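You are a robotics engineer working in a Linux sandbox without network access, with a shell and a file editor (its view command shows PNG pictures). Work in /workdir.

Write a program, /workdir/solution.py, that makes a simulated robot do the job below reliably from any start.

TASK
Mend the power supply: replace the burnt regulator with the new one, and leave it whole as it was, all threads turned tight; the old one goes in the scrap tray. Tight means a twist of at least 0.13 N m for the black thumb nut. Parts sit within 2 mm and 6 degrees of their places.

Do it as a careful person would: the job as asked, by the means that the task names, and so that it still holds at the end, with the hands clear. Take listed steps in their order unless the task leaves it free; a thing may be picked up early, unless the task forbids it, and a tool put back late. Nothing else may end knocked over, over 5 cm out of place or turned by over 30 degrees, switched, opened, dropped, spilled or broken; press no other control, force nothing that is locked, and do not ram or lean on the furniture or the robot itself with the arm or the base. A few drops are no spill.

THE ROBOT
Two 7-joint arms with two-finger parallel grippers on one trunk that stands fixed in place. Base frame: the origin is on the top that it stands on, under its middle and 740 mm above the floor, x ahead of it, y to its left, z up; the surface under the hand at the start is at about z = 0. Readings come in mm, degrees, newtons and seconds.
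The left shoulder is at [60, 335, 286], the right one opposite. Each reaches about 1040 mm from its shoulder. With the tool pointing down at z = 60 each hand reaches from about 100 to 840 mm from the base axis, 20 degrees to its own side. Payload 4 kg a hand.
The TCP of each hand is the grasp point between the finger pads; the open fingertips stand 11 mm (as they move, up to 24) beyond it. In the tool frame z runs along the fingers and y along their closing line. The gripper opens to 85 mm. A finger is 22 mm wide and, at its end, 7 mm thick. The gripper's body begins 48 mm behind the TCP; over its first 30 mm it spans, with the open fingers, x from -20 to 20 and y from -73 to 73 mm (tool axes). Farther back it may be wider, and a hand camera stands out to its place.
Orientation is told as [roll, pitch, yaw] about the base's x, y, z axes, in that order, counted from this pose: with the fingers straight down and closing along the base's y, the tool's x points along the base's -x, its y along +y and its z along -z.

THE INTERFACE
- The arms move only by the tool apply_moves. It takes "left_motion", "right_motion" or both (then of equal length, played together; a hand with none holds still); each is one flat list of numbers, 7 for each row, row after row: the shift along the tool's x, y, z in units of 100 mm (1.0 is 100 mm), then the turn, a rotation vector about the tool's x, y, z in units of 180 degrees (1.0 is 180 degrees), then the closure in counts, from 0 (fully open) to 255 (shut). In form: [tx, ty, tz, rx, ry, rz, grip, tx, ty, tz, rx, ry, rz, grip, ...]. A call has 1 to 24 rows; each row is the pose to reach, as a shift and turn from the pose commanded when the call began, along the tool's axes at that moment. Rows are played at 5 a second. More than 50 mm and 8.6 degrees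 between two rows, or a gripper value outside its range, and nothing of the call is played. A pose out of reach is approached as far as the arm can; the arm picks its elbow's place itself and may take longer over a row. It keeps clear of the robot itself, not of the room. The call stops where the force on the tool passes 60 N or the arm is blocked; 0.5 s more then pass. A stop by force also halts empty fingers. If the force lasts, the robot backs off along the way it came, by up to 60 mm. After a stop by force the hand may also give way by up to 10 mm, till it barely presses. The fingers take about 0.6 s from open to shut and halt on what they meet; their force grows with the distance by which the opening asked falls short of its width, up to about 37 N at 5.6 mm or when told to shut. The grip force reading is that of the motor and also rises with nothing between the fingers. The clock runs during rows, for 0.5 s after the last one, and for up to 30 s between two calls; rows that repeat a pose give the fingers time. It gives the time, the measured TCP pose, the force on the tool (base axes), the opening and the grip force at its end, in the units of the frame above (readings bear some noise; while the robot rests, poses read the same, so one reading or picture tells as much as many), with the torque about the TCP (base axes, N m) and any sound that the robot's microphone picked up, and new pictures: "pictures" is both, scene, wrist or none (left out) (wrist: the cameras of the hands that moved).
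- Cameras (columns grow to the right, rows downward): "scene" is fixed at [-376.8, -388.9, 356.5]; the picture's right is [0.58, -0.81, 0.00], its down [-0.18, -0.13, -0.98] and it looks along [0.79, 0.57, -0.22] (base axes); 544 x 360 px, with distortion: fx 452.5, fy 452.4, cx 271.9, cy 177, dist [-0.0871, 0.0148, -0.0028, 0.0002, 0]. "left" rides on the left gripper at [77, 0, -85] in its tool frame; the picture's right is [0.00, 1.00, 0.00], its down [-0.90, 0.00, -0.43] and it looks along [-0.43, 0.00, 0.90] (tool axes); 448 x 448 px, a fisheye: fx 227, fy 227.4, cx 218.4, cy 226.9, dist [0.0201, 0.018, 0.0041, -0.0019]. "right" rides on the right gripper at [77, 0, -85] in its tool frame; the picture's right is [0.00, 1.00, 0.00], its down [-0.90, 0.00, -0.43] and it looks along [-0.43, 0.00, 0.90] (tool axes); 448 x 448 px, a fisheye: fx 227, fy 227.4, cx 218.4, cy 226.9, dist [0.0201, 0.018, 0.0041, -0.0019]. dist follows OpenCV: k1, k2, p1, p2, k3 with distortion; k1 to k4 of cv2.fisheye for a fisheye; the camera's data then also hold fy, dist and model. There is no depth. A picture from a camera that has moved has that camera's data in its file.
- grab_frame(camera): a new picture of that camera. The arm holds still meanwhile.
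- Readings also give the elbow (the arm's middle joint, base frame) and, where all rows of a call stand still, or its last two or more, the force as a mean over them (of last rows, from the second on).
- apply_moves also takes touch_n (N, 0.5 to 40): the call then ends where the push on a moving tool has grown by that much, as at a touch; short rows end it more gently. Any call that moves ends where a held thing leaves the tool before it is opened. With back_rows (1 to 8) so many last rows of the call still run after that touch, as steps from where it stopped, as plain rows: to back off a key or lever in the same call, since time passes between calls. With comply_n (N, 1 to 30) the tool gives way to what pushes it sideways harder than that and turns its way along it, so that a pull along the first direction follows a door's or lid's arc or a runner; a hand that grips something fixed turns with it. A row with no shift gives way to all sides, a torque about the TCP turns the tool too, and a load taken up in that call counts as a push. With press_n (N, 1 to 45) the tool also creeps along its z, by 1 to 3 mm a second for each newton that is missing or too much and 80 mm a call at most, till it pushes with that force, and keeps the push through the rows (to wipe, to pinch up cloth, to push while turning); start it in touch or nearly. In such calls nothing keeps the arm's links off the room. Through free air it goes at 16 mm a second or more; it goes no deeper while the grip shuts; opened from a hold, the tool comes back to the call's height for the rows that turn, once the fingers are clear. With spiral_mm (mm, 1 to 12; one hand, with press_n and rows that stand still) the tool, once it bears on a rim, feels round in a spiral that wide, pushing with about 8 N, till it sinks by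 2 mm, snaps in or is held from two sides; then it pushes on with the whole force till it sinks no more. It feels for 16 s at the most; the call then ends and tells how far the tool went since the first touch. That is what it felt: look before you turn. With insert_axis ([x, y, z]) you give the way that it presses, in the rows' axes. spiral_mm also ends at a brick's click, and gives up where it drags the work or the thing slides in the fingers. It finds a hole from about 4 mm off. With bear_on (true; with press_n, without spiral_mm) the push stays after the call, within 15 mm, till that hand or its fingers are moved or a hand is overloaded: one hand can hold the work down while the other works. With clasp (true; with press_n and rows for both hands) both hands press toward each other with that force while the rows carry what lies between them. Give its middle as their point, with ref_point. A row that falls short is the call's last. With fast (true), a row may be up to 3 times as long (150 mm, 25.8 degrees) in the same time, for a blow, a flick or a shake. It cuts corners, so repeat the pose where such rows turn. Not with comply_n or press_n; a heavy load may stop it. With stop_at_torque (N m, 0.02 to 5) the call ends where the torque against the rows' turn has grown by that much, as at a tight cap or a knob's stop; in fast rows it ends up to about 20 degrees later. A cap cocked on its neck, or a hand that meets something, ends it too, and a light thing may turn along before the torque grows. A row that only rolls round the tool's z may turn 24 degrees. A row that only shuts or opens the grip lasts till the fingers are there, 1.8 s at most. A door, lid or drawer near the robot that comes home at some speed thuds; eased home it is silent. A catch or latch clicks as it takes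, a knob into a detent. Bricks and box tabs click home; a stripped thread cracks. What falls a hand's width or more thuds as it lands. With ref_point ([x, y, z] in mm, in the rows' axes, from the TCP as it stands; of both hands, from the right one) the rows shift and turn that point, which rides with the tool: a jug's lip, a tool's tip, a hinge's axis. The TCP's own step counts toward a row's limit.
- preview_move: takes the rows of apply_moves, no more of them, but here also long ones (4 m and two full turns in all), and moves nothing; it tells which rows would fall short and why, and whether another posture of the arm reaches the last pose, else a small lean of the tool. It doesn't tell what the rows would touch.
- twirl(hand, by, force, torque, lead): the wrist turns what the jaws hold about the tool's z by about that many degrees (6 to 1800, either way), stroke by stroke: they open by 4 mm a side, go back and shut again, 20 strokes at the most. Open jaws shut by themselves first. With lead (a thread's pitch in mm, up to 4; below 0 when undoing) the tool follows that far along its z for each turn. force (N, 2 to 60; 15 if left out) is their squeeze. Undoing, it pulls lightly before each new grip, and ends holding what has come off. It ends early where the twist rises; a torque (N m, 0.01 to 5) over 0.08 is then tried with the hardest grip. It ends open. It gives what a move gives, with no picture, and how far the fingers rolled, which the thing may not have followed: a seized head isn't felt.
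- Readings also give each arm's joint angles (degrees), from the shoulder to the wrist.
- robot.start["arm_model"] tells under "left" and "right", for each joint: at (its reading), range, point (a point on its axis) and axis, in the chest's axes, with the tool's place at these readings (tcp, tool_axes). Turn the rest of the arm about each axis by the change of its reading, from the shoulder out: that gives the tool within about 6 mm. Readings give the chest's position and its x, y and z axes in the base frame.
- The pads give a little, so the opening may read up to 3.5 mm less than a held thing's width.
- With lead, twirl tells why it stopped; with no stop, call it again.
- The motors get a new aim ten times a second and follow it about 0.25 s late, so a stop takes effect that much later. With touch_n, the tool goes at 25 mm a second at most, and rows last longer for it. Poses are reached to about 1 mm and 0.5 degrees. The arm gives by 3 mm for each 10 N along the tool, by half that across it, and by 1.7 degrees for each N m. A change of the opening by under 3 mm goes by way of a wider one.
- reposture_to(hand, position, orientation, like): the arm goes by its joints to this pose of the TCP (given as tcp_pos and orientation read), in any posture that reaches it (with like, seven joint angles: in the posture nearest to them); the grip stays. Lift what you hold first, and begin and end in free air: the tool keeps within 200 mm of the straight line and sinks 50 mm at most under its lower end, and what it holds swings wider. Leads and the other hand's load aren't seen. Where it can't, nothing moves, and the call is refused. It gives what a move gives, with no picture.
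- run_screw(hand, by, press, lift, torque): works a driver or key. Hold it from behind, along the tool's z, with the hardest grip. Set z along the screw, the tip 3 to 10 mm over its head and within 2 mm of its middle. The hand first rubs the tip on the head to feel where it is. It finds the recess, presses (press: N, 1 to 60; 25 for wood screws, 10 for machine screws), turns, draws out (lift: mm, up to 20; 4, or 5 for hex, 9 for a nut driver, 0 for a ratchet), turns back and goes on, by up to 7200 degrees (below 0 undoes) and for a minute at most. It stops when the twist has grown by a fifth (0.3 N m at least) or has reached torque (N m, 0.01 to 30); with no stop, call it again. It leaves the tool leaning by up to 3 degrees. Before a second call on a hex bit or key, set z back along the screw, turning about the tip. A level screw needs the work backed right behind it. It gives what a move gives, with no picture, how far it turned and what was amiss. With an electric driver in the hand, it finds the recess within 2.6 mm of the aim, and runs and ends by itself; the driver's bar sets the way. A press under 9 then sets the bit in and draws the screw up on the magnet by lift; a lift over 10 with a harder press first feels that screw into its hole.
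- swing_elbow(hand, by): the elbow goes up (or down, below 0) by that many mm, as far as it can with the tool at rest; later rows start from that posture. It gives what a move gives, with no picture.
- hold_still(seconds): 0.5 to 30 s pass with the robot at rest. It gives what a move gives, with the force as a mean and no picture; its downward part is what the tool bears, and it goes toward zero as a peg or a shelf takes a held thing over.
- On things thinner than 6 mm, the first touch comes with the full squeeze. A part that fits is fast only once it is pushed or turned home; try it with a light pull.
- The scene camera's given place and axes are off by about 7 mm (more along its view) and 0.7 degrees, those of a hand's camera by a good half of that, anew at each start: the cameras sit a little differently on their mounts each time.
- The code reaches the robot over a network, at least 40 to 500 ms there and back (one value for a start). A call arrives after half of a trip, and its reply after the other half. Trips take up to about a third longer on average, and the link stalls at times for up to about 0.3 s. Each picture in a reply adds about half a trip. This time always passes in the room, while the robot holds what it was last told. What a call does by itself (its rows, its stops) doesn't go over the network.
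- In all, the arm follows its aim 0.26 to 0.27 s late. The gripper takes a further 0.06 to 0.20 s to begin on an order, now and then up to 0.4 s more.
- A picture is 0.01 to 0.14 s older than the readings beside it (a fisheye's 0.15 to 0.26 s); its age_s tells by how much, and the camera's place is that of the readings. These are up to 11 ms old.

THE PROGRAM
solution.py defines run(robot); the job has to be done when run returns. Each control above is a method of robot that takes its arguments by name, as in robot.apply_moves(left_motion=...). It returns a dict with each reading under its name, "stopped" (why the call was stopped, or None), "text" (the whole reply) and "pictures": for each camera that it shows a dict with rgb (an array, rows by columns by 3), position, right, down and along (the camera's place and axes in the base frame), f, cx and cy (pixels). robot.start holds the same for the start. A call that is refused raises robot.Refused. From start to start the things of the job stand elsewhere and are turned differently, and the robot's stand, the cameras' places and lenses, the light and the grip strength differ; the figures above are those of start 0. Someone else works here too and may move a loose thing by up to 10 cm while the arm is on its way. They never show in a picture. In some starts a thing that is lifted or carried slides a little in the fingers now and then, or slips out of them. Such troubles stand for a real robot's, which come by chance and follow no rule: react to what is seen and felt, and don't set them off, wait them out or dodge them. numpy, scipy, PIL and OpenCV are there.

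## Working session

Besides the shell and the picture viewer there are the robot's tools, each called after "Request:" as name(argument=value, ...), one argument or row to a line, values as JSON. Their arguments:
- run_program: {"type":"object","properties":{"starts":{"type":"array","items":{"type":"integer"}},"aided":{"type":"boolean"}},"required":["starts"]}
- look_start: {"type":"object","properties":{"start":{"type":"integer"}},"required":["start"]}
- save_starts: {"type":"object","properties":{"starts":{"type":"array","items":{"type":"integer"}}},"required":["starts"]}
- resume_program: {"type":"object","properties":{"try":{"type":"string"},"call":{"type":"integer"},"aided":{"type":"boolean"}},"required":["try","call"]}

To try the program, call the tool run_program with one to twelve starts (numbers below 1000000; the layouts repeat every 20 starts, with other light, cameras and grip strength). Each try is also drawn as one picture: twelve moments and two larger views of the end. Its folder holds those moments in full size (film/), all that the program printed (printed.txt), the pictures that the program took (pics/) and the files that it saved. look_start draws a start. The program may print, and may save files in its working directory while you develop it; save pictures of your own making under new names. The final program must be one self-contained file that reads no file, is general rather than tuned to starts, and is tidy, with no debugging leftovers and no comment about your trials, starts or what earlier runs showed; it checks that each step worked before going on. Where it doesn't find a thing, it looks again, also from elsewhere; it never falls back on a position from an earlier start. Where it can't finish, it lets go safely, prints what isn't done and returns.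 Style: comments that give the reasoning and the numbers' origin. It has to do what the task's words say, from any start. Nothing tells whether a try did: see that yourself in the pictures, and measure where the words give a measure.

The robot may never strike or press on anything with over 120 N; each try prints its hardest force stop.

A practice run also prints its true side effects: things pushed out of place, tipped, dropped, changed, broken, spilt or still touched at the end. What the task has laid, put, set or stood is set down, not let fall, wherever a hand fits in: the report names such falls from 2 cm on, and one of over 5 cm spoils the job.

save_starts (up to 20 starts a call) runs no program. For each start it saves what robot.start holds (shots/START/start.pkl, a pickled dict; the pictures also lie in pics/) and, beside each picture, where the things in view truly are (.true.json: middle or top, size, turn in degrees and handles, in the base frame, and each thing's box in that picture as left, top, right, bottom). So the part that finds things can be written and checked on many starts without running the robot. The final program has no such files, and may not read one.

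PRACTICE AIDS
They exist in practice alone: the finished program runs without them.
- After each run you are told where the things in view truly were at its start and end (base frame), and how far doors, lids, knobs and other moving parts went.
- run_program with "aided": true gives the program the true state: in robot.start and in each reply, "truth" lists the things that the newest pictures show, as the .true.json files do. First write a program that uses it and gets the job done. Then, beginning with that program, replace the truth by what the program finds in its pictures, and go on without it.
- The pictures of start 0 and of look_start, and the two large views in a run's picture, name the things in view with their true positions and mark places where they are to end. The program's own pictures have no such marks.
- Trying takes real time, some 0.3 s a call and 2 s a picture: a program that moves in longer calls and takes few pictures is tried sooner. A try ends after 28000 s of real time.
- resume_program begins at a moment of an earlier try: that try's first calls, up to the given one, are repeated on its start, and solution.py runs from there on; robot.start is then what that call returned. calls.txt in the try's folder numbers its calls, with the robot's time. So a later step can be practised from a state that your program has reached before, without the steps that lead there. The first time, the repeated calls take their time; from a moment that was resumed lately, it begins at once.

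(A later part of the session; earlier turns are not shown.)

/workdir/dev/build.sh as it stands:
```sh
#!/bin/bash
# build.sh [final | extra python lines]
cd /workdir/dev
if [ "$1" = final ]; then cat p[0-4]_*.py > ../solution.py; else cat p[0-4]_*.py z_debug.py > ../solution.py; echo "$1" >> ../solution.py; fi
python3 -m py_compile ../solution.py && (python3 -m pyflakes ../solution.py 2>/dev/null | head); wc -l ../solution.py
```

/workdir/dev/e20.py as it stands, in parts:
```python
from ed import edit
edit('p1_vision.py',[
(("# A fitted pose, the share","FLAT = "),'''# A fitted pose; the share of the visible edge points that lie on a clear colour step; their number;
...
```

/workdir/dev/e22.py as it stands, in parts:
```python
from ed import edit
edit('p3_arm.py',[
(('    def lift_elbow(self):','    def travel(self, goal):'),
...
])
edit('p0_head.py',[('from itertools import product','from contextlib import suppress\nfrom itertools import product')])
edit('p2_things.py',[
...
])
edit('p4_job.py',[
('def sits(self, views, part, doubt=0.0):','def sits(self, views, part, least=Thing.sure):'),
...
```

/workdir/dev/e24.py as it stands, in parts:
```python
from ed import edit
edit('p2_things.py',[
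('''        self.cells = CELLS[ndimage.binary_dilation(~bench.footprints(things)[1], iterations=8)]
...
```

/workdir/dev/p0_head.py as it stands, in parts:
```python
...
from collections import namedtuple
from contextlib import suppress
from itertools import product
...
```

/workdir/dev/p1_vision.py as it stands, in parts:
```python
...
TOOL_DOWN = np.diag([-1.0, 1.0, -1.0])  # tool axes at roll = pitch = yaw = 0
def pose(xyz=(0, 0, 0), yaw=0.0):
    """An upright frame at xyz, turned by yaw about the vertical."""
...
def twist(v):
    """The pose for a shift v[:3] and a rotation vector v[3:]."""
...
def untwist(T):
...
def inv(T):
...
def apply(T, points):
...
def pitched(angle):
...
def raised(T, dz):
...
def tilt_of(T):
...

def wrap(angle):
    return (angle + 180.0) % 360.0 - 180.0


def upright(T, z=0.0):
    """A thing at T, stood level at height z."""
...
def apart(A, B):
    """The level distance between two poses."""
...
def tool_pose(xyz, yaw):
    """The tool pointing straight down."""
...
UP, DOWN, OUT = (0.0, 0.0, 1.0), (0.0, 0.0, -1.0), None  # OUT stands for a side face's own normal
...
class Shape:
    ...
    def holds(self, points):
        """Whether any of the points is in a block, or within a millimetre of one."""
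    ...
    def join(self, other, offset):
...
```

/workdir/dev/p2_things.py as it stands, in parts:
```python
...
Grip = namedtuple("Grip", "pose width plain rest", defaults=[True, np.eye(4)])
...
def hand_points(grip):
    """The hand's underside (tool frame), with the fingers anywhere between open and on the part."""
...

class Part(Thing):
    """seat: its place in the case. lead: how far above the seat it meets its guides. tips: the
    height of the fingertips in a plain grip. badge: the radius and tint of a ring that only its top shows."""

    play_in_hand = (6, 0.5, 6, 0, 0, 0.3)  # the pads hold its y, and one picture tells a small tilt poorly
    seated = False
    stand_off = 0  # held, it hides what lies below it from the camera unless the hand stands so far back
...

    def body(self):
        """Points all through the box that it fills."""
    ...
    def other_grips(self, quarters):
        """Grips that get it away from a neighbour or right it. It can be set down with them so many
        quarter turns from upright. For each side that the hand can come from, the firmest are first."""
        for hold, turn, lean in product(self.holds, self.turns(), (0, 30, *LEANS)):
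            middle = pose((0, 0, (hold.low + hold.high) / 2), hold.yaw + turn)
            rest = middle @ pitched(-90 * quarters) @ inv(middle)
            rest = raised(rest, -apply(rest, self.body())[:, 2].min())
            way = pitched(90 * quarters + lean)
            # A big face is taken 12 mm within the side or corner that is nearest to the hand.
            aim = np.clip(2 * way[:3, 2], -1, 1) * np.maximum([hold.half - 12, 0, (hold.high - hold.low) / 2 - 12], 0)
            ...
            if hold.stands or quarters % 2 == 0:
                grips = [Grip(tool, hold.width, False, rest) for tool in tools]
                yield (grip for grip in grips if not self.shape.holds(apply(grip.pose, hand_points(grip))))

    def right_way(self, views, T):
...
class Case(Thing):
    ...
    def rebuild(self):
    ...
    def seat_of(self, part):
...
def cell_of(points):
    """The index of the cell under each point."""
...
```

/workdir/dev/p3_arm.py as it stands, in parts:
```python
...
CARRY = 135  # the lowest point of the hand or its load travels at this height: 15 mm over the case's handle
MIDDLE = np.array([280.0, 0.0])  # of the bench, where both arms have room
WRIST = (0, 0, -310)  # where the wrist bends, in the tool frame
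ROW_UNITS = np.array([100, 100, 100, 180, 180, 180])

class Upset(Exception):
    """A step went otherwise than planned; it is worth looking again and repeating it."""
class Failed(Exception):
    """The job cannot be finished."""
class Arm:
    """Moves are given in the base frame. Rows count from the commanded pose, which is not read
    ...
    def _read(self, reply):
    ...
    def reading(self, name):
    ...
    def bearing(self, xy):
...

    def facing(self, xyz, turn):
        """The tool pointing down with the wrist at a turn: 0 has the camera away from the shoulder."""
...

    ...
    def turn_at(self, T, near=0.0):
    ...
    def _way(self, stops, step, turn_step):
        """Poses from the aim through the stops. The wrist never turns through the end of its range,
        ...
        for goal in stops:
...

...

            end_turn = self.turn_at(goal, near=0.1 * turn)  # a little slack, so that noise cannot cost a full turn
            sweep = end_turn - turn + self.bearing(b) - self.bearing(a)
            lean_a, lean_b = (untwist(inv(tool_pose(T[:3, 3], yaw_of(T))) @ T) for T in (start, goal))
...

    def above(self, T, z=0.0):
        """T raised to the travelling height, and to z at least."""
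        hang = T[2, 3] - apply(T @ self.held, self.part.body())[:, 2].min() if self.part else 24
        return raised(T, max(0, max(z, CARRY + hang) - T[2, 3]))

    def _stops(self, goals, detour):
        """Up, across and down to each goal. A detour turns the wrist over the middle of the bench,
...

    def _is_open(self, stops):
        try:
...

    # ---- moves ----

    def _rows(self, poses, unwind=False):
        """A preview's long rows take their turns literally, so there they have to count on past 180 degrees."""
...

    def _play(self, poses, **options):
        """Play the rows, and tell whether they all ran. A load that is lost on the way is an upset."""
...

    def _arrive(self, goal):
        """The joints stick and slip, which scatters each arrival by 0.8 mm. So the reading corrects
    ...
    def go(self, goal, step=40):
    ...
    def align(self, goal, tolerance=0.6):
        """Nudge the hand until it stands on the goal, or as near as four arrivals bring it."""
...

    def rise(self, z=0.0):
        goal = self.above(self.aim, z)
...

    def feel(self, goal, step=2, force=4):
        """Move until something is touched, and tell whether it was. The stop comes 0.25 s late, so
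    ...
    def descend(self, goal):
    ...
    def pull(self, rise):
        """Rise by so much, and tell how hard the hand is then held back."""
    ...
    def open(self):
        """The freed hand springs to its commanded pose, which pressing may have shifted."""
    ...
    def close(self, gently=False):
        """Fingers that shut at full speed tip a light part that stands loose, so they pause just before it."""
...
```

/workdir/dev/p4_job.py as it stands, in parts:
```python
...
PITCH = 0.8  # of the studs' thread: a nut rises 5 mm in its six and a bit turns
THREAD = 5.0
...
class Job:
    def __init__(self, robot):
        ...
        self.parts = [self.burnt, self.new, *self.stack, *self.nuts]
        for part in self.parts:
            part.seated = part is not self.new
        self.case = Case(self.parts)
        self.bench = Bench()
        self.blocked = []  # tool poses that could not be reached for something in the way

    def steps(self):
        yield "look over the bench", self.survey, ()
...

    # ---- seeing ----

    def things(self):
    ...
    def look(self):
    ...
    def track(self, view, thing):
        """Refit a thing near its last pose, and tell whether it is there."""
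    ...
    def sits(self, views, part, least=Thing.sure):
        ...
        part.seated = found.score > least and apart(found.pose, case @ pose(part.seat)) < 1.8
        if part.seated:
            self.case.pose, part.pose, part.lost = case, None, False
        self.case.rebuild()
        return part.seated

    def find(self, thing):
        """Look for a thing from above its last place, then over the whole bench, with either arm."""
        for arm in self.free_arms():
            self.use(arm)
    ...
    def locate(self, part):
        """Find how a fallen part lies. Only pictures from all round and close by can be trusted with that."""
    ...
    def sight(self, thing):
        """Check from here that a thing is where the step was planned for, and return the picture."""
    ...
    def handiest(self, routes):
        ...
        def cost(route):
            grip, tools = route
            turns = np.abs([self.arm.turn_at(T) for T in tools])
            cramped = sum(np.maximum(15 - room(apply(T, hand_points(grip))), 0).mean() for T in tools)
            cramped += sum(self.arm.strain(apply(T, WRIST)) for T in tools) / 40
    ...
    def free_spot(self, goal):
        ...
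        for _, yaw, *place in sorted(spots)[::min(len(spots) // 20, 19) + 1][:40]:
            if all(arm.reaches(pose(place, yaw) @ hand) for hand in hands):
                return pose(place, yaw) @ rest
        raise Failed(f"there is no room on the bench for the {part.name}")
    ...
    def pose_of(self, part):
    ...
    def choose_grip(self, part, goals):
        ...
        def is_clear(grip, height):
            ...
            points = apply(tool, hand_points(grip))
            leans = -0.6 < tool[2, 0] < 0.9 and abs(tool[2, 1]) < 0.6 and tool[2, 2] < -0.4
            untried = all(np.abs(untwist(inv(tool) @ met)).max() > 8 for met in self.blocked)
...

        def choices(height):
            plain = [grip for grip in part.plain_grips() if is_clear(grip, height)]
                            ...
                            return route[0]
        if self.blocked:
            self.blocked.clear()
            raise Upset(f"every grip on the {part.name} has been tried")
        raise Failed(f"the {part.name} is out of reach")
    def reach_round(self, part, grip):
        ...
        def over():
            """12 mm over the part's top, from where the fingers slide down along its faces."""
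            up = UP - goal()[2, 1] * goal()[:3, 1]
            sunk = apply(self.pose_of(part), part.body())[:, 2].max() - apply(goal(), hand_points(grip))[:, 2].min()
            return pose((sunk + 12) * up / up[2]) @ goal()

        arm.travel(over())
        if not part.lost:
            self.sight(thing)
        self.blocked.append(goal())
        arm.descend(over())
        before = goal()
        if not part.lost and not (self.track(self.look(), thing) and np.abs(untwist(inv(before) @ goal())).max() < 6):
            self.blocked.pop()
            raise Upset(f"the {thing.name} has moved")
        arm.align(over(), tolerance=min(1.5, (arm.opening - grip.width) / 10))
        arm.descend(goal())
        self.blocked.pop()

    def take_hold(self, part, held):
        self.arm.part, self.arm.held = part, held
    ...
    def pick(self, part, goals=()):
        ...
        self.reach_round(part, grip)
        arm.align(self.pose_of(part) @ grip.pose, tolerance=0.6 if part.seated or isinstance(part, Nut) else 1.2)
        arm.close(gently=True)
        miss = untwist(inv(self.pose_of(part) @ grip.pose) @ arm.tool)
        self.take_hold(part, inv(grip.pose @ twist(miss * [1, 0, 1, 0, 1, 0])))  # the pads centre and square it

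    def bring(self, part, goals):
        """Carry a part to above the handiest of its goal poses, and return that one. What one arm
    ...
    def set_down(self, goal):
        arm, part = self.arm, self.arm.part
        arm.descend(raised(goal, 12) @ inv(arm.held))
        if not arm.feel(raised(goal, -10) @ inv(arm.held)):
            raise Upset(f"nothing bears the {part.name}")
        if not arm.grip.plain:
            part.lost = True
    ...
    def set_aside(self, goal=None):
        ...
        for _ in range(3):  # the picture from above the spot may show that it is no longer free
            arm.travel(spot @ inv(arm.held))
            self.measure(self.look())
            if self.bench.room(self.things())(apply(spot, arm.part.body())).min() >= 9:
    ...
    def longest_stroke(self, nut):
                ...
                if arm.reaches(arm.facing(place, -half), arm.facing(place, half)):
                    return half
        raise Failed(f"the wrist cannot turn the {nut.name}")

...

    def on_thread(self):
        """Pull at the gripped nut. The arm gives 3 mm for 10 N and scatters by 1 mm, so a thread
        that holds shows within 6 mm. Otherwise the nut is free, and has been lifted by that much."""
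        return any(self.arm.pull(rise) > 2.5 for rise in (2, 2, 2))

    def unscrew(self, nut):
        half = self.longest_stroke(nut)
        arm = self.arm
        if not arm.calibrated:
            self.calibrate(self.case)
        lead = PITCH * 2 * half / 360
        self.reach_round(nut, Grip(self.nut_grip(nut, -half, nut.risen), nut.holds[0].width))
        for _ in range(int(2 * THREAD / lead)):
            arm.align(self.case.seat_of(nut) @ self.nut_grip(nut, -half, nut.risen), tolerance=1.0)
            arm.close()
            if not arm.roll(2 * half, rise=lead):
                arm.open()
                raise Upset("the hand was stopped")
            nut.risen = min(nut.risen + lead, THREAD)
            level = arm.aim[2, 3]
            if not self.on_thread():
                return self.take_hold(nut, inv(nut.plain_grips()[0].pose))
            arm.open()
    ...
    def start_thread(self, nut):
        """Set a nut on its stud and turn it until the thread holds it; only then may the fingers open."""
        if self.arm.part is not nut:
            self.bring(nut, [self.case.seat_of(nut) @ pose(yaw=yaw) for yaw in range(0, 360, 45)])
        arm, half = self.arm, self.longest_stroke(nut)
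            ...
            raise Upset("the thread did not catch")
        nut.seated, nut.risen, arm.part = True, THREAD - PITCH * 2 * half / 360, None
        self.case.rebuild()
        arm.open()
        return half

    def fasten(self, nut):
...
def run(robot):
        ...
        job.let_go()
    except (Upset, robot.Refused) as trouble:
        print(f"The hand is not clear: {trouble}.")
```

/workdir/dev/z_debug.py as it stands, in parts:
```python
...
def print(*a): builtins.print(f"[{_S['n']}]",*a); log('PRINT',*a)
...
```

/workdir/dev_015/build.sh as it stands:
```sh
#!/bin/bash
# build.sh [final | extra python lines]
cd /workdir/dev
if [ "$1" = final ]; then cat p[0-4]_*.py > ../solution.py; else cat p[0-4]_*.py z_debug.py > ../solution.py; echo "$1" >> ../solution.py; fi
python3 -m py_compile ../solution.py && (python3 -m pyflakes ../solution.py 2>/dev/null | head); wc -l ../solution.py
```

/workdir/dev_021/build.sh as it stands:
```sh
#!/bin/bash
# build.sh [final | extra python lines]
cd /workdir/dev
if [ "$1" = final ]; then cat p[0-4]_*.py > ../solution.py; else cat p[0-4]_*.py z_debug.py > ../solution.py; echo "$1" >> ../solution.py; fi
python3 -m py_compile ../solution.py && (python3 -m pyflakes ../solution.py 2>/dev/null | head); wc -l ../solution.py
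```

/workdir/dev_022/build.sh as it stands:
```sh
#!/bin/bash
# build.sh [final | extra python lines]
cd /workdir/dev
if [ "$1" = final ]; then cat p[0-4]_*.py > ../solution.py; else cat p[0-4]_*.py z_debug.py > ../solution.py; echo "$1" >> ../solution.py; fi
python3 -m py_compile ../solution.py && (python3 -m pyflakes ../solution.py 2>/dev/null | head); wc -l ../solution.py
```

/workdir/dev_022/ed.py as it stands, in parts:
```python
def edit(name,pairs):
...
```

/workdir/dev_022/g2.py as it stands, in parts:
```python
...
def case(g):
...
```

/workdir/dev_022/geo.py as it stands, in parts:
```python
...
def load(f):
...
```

View /workdir/pics/a.png

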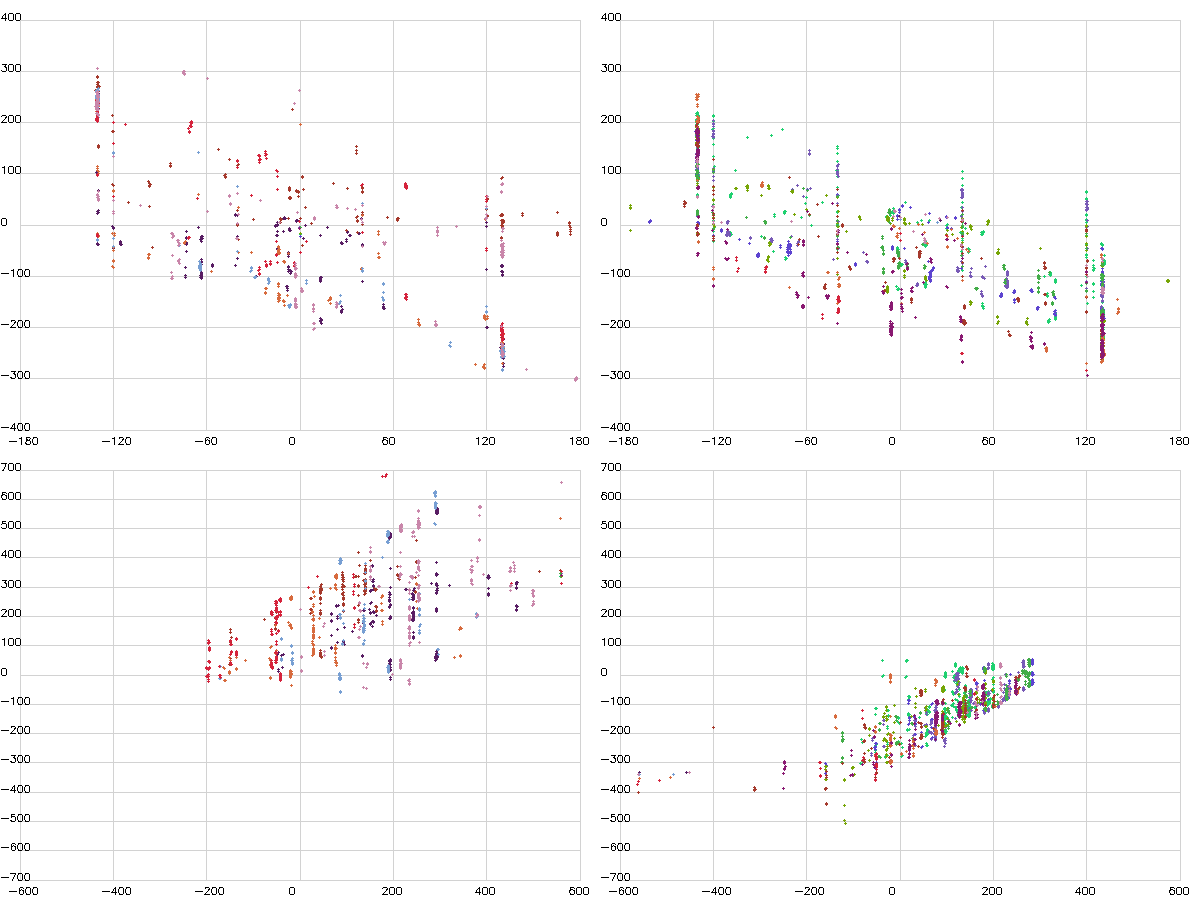

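```bash
cd /workdir/dev; cp -r /workdir/dev /workdir/dev_026 2>/dev/null; cat > e25.py <<'E'
from ed import edit
edit('p0_head.py',[("from contextlib import suppress","from contextlib import contextmanager, suppress")])
edit('p1_vision.py',[('''def wrap(angle):''','''def leans(tool):
    return tilt_of(tool) < 165


def wrap(angle):''')])
edit('p2_things.py',[
('''class Part(Thing):
''','''def way_out(tool):
    """The shift that takes the fingers a millimetre up along the faces between them."""
    up = UP - tool[2, 1] * tool[:3, 1]
    return up / up[2]


class Part(Thing):
'''),
('''        quarter turns from upright. For each side that the hand can come from, the firmest are first."""
''','''        quarter turns from upright. For each side that the hand can come from, the firmest are first."""
        def suits(grip):
            """The hand is clear of the part, and lets it come within 5 mm of the bench."""
            points = apply(grip.pose, hand_points(grip))
            return not self.shape.holds(points) and apply(grip.rest, points)[:, 2].min() > -5

'''),
('''                grips = [Grip(tool, hold.width, False, rest) for tool in tools]
                yield (grip for grip in grips if not self.shape.holds(apply(grip.pose, hand_points(grip))))
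''','''                yield filter(suits, [Grip(tool, hold.width, False, rest) for tool in tools])
'''),
])
edit('p3_arm.py',[
('''WRIST = (0, 0, -310)  # where the wrist bends, in the tool frame
''','''SPARE = 70  # a move by the joints runs this much higher, as the hand may sink by 50 mm and its load swings
SIDE_ROOM = 560  # how far to either side a leaning wrist may go: beyond the mat there may be partitions

# From the robot's arm model: the wrist's place in the tool frame, lengths, and the joints' ranges less a margin.
WRIST = (0, 0, -310)
SHOULDER_Z, UPPER_ARM, FOREARM = 286, 421, 315
EASY_RANGE = (160, 115, 160, 141, 160, 110, 160)
'''),
('''    def facing(self, xyz, turn):''','''    def posture(self, T):
        """The natural joint angles for T: the elbow straight over the line from shoulder to wrist."""
        wrist = apply(T, WRIST)
        span = np.linalg.norm(wrist - (*self.shoulder, SHOULDER_Z))
        cosines = ((wrist[2] - SHOULDER_Z) / span, (span ** 2 + UPPER_ARM ** 2 - FOREARM ** 2) / (2 * span * UPPER_ARM),
                   (span ** 2 - UPPER_ARM ** 2 - FOREARM ** 2) / (2 * UPPER_ARM * FOREARM))
        slope, lift, bend = np.degrees(np.arccos(np.clip(cosines, -1, 1)))
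        hand = inv(pose(yaw=self.bearing(wrist)) @ pitched(slope - lift + bend)) @ T @ pose(yaw=180)
        roll, flex, spin = Rotation.from_matrix(hand[:3, :3]).as_euler("ZYZ", degrees=True)
        if abs(roll) > 135:  # the wrist bends backward instead
            roll, flex, spin = wrap(roll + 180), -flex, wrap(spin + 180)
        return np.array([-self.bearing(wrist), slope - lift, 0, bend, roll, flex, spin]) * np.resize([self.sign, 1], 7)

    def facing(self, xyz, turn):'''),
('''            end_turn = self.turn_at(goal, near=0.1 * turn)  # a little slack, so that noise cannot cost a full turn
''','''            end_turn = self.turn_at(goal, near=turn)
            if abs(end_turn - turn) > 20:  # a small turn is never made the long way round
                end_turn = wrap(end_turn)
'''),
('''    def above(self, T, z=0.0):''','''    def above(self, T, z=0.0, spare=0.0):'''),
('''max(z, CARRY + hang)''','''max(z, CARRY + spare + hang)'''),
(('    def _is_open(self, stops):','    # ---- moves ----'),'''    def _preview(self, stops):
        try:
            return self.robot.preview_move(**self._rows(self._way(stops, 300, 120), unwind=True))["text"]
        except self.robot.Refused:  # too long a way to be previewed
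            return ""

    def _is_open(self, stops):
        return "every row is in reach" in self._preview(stops)

    def _can_swing(self, goal):
        """Whether the natural posture takes the hand smoothly down to a goal that is clear of the robot."""
        low, high = self.posture(goal), self.posture(self.above(goal, spare=SPARE))
        easy = np.all(np.abs([low, high]) < EASY_RANGE) and high[3] > 15 and np.abs(low - high).max() < 70
        if not easy or abs(apply(goal, WRIST)[1]) > SIDE_ROOM:
            return False
        text = self._preview(self._stops([goal], False))
        return "every row is in reach" in text or "another posture of the arm reaches" in text

    def reaches(self, *goals):
        """Whether the hand can travel to these poses in turn. A move would just fall short, unannounced."""
        if any(map(leans, (self.aim, *goals))):
            return all(map(self._can_swing, goals))
        return any(self._is_open(self._stops(goals, detour)) for detour in (False, True))

'''),
(('    def _play(self, poses','    def _arrive('),'''    def _note(self, reply, aim=None):
        """Take in the reply to a move, and tell whether it ran to its end. A load lost on the way is an upset."""
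        self._read(reply)
        stopped = reply["stopped"] or ""
        self.aim = self.tool if stopped or aim is None else aim
        self.knocks += "was blocked" in stopped
        if "passed its limit" in stopped or self.knocks > 2:
            self.knocks = 0
            raise Failed("the arm has struck something")
        if self.part and (self.gap < self.grip.width - 5 or "left the tool" in stopped):
            part, self.part = self.part, None
            part.pose, part.lost = self.tool @ self.held, True
            raise Upset(f"the {part.name} slipped out")
        return not stopped

    def _play(self, poses, **options):
        """Play the rows, 24 to a call, and tell whether they all ran. Pressing shifts the commanded pose."""
        return all(self._note(self.robot.apply_moves(**self._rows(some), **options), None if "press_n" in options else some[-1])
                   for some in (poses[first:first + 24] for first in range(0, len(poses), 24)))

'''),
(('    def rise(self, z=0.0):','    def feel('),'''    def rise(self, z=0.0, spare=0.0):
        goal = self.above(self.aim, z, spare)
        if goal[2, 3] > self.aim[2, 3] + 3:
            self.go(goal, step=12 if self.part else 25)

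    def swing(self, goal):
        """Go by the joints to the natural posture high over a goal. In rows, the arm would pick its
        elbow's place itself, and with a leaning hand that can be far out to the side."""
        self.rise(spare=SPARE)
        goal = self.above(goal, spare=SPARE)
        angles = Rotation.from_matrix(goal[:3, :3] @ TOOL_DOWN).as_euler("xyz", degrees=True)
        try:
            reply = self.robot.reposture_to(hand=self.side, position=goal[:3, 3].tolist(),
                                            orientation=angles.tolist(), like=self.posture(goal).tolist())
        except self.robot.Refused:
            raise Upset("the hand's way is barred") from None
        if not self._note(reply):
            raise Upset("the hand was stopped")

    def straighten(self):
        """Big turns of the wrist also drive the elbow outward, toward the furniture, and wind up the
        shoulder. If so, or if it leans, the empty arm goes back to its natural posture."""
        wrist = apply(self.tool, WRIST)
        outward = self.sign * apply(inv(pose((*self.shoulder, 0), self.bearing(wrist))), self.reading("elbow"))[1]
        wound = abs(wrap(self.reading("joint angles")[0] - self.posture(self.tool)[0]))
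        if not self.part and (leans(self.aim) or outward > 150 or wound > 60):
            with suppress(Upset):
                self.swing(self.facing((*wrist[:2], self.aim[2, 3]), np.clip(self.turn_at(self.aim), -130, 130)))

    def travel(self, goal):
        """Go to the goal's place, but not below the travelling height."""
        self.rise()
        self.straighten()
        if leans(self.aim) or leans(goal):
            self.swing(goal)
        goal = self.above(goal)
        ways = [self._stops([goal], detour) for detour in (False, True)]
        stops = next(filter(self._is_open, ways), None)
        if stops is None:
            raise Upset("the hand's way is barred")
        if not self._play(self._way(stops, 30 if self.part else 40, 8) + [goal]):
            raise Upset("the hand was stopped")
        self._arrive(goal)

'''),
])
edit('p4_job.py',[
('''        self.blocked = []  # tool poses that could not be reached for something in the way
''','''        self.failed = []  # tool poses at which a grip or a setting down went wrong
'''),
('''    # ---- seeing ----
''','''    @contextmanager
    def trying(self, tool):
        """If the moves toward a tool pose end in an upset, it is noted, and another one is chosen next."""
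        self.failed.append(tool)
        yield
        self.failed.pop()

    def untried(self, tool, within):
        return all(np.abs(untwist(inv(tool) @ other)).max() > within for other in self.failed)

    # ---- seeing ----
'''),
('''            turns = np.abs([self.arm.turn_at(T) for T in tools])
''','''            turns = np.abs([self.arm.posture(T)[6] for T in tools])
'''),
('''            if all(arm.reaches(pose(place, yaw) @ hand) for hand in hands):
''','''            tools = [pose(place, yaw) @ hand for hand in hands]
            if self.untried(tools[0], 45) and all(map(arm.reaches, tools)):
'''),
(('            leans = -0.6 < tool[2, 0]','        def choices(height):'),'''            if part.seated:
                return True
            if not (-0.6 < tool[2, 0] < 0.9 and abs(tool[2, 1]) < 0.8 and tool[2, 2] < -0.4):  # from well above
                return False
            overhung = part.shape.holds(apply(inv(T), [points + rise * way_out(tool) for rise in (10, 25, 45)]))
            return not overhung and self.untried(tool, 8) and np.all(points[:, 2] > height[cell_of(points)] + 1)

'''),
('''        if self.blocked:
            self.blocked.clear()
''','''        if self.failed:
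            self.failed.clear()
'''),
(('''            """12 mm over the part's top''','    def take_hold('),'''            """12 mm over the part's top, from where the fingers slide down along its faces."""
            sunk = apply(self.pose_of(part), part.body())[:, 2].max() - apply(goal(), hand_points(grip))[:, 2].min()
            return pose((sunk + 12) * way_out(goal())) @ goal()

        with self.trying(goal()):
            arm.travel(over())
        if not part.lost:
            self.sight(thing)
        before = goal()
        with self.trying(before):
            arm.descend(over())
        if not part.lost and not (self.track(self.look(), thing) and np.abs(untwist(inv(before) @ goal())).max() < 6):
            raise Upset(f"the {thing.name} has moved")
        with self.trying(goal()):
            arm.align(over(), tolerance=min(1.5, (arm.opening - grip.width) / 10))
            arm.descend(goal())

'''),
('''        arm.align(self.pose_of(part) @ grip.pose, tolerance=0.6 if part.seated or isinstance(part, Nut) else 1.2)
        arm.close(gently=True)
        miss = untwist(inv(self.pose_of(part) @ grip.pose) @ arm.tool)
''','''        goal = self.pose_of(part) @ grip.pose
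        with self.trying(goal):
            arm.align(goal, tolerance=0.6 if part.seated or isinstance(part, Nut) else 1.2)
            arm.close(gently=True)
        miss = untwist(inv(goal) @ arm.tool)
'''),
('''        arm.descend(raised(goal, 12) @ inv(arm.held))
        if not arm.feel(raised(goal, -10) @ inv(arm.held)):
            raise Upset(f"nothing bears the {part.name}")
''','''        with self.trying(goal @ inv(arm.held)):
            arm.descend(raised(goal, 12 if arm.grip.plain else 20) @ inv(arm.held))
            if not arm.feel(raised(goal, -10) @ inv(arm.held)):
                raise Upset(f"nothing bears the {part.name}")
'''),
('''            arm.travel(spot @ inv(arm.held))
''','''            with self.trying(spot @ inv(arm.held)):
                arm.travel(spot @ inv(arm.held))
'''),
(('    def on_thread(self):','    def unscrew('),'''    def on_thread(self):
        """Pull at the gripped nut until it holds the hand back, or has come up by more than its play.
        The arm gives 3 mm for 10 N and the pads give too, so the commanded rise alone proves nothing."""
        arm, level = self.arm, self.arm.tool[2, 3]
        for _ in range(6):
            if arm.pull(2) > 2.5:
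                break
            if arm.tool[2, 3] > level + 4.5:
                return False
        return True

    def caught(self, nut):
        """Whether the held nut has caught its thread; if so, it is left there."""
        arm = self.arm
        if apart(arm.tool @ arm.held, self.case.seat_of(nut)) < 8 and self.on_thread():
            nut.seated, nut.risen, arm.part = True, THREAD - PITCH / 2, None
            self.case.rebuild()
            arm.open()
        return nut.seated

'''),
('''        if self.arm.part is not nut:
            self.bring(nut''','''        if self.arm.part is not nut or not self.arm.grip.plain:
            self.bring(nut'''),
('''        if not self.on_thread():
            if nut.tries''','''        if not self.caught(nut):
            if nut.tries'''),
('''        nut.seated, nut.risen, arm.part = True, THREAD - PITCH * 2 * half / 360, None
        self.case.rebuild()
        arm.open()
        return half
''','''        return half
'''),
('''        for part in self.parts:
            if part.lost:
                self.locate(part)
            if part.lost:
                self.pick(part)
                self.set_aside()
''','''        if self.arm:
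            self.arm.straighten()
        for part in self.parts:
            if part.lost:
                self.locate(part)
            if part.lost:
                self.pick(part)
                if not (isinstance(part, Nut) and self.caught(part)):
                    self.set_aside()
'''),
('''    except (Upset, robot.Refused) as trouble:
        print(f"The hand''','''    except (Upset, Failed, robot.Refused) as trouble:
        print(f"The hand'''),
])
E
python3 e25.py && ./build.sh "" && cat > t17.py <<'E'
import numpy as np,glob,types,pickle
src=''.join(open(f'/workdir/dev/{n}').read() for n in ('p0_head.py','p1_vision.py','p2_things.py','p3_arm.py','p4_job.py')); exec(src)
st=pickle.load(open(sorted(glob.glob('/workdir/shots/*/start.pkl'))[0],'rb')); rob=types.SimpleNamespace(start=st)
for side in ('left','right'):
    a=Arm(rob,side); m=st['arm_model'][side]
    def fk(q):
        T=np.eye(4)
        for ax,p,d in zip(m['axis'],m['point'],q-np.array(m['at'])):
            T=T@pose(p)@twist(np.r_[0,0,0,np.array(ax)*d])@pose(-np.array(p))
        X=np.eye(4); X[:3,:3]=np.array(m['tool_axes']).T; X[:3,3]=m['tcp']; return raised(T@X,286)
    rng=np.random.default_rng(0); worst=[]
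    for _ in range(200):
        T=pose((rng.uniform(250,450),a.sign*rng.uniform(0,300),rng.uniform(0,200)),rng.uniform(0,360))@twist(np.r_[0,0,0,rng.uniform(-45,45,2),0])@tool_pose((0,0,0),0)
        q=a.posture(T)
        if 3<q[3]<145: e=untwist(inv(T)@fk(q)); worst.append([np.linalg.norm(e[:3]),np.linalg.norm(e[3:])])
    print(side,len(worst),np.max(worst,0).round(2),a.posture(a.tool).round(0),a.reading('joint angles'))
E
python3 t17.py
```

```text
1976 ../solution.py
left 174 [6.34 0.01] [ -24.   19.    0.   80.   -0.   81. -156.] [4.6, 21.9, 43.7, 81.0, -15.0, 83.0, -141.1]
right 164 [6.39 0.01] [ 45.  19.  -0.  87.  -0.  74. 135.] [41.9, 19.2, -3.0, 87.0, 1.0, 73.8, 135.0]
```

```bash
cd /workdir/dev; ./build.sh "$(cat x_drop2.py; echo 'DROPS=[7,8,9,10,11,12]')"
```

```text
1988 ../solution.py
```

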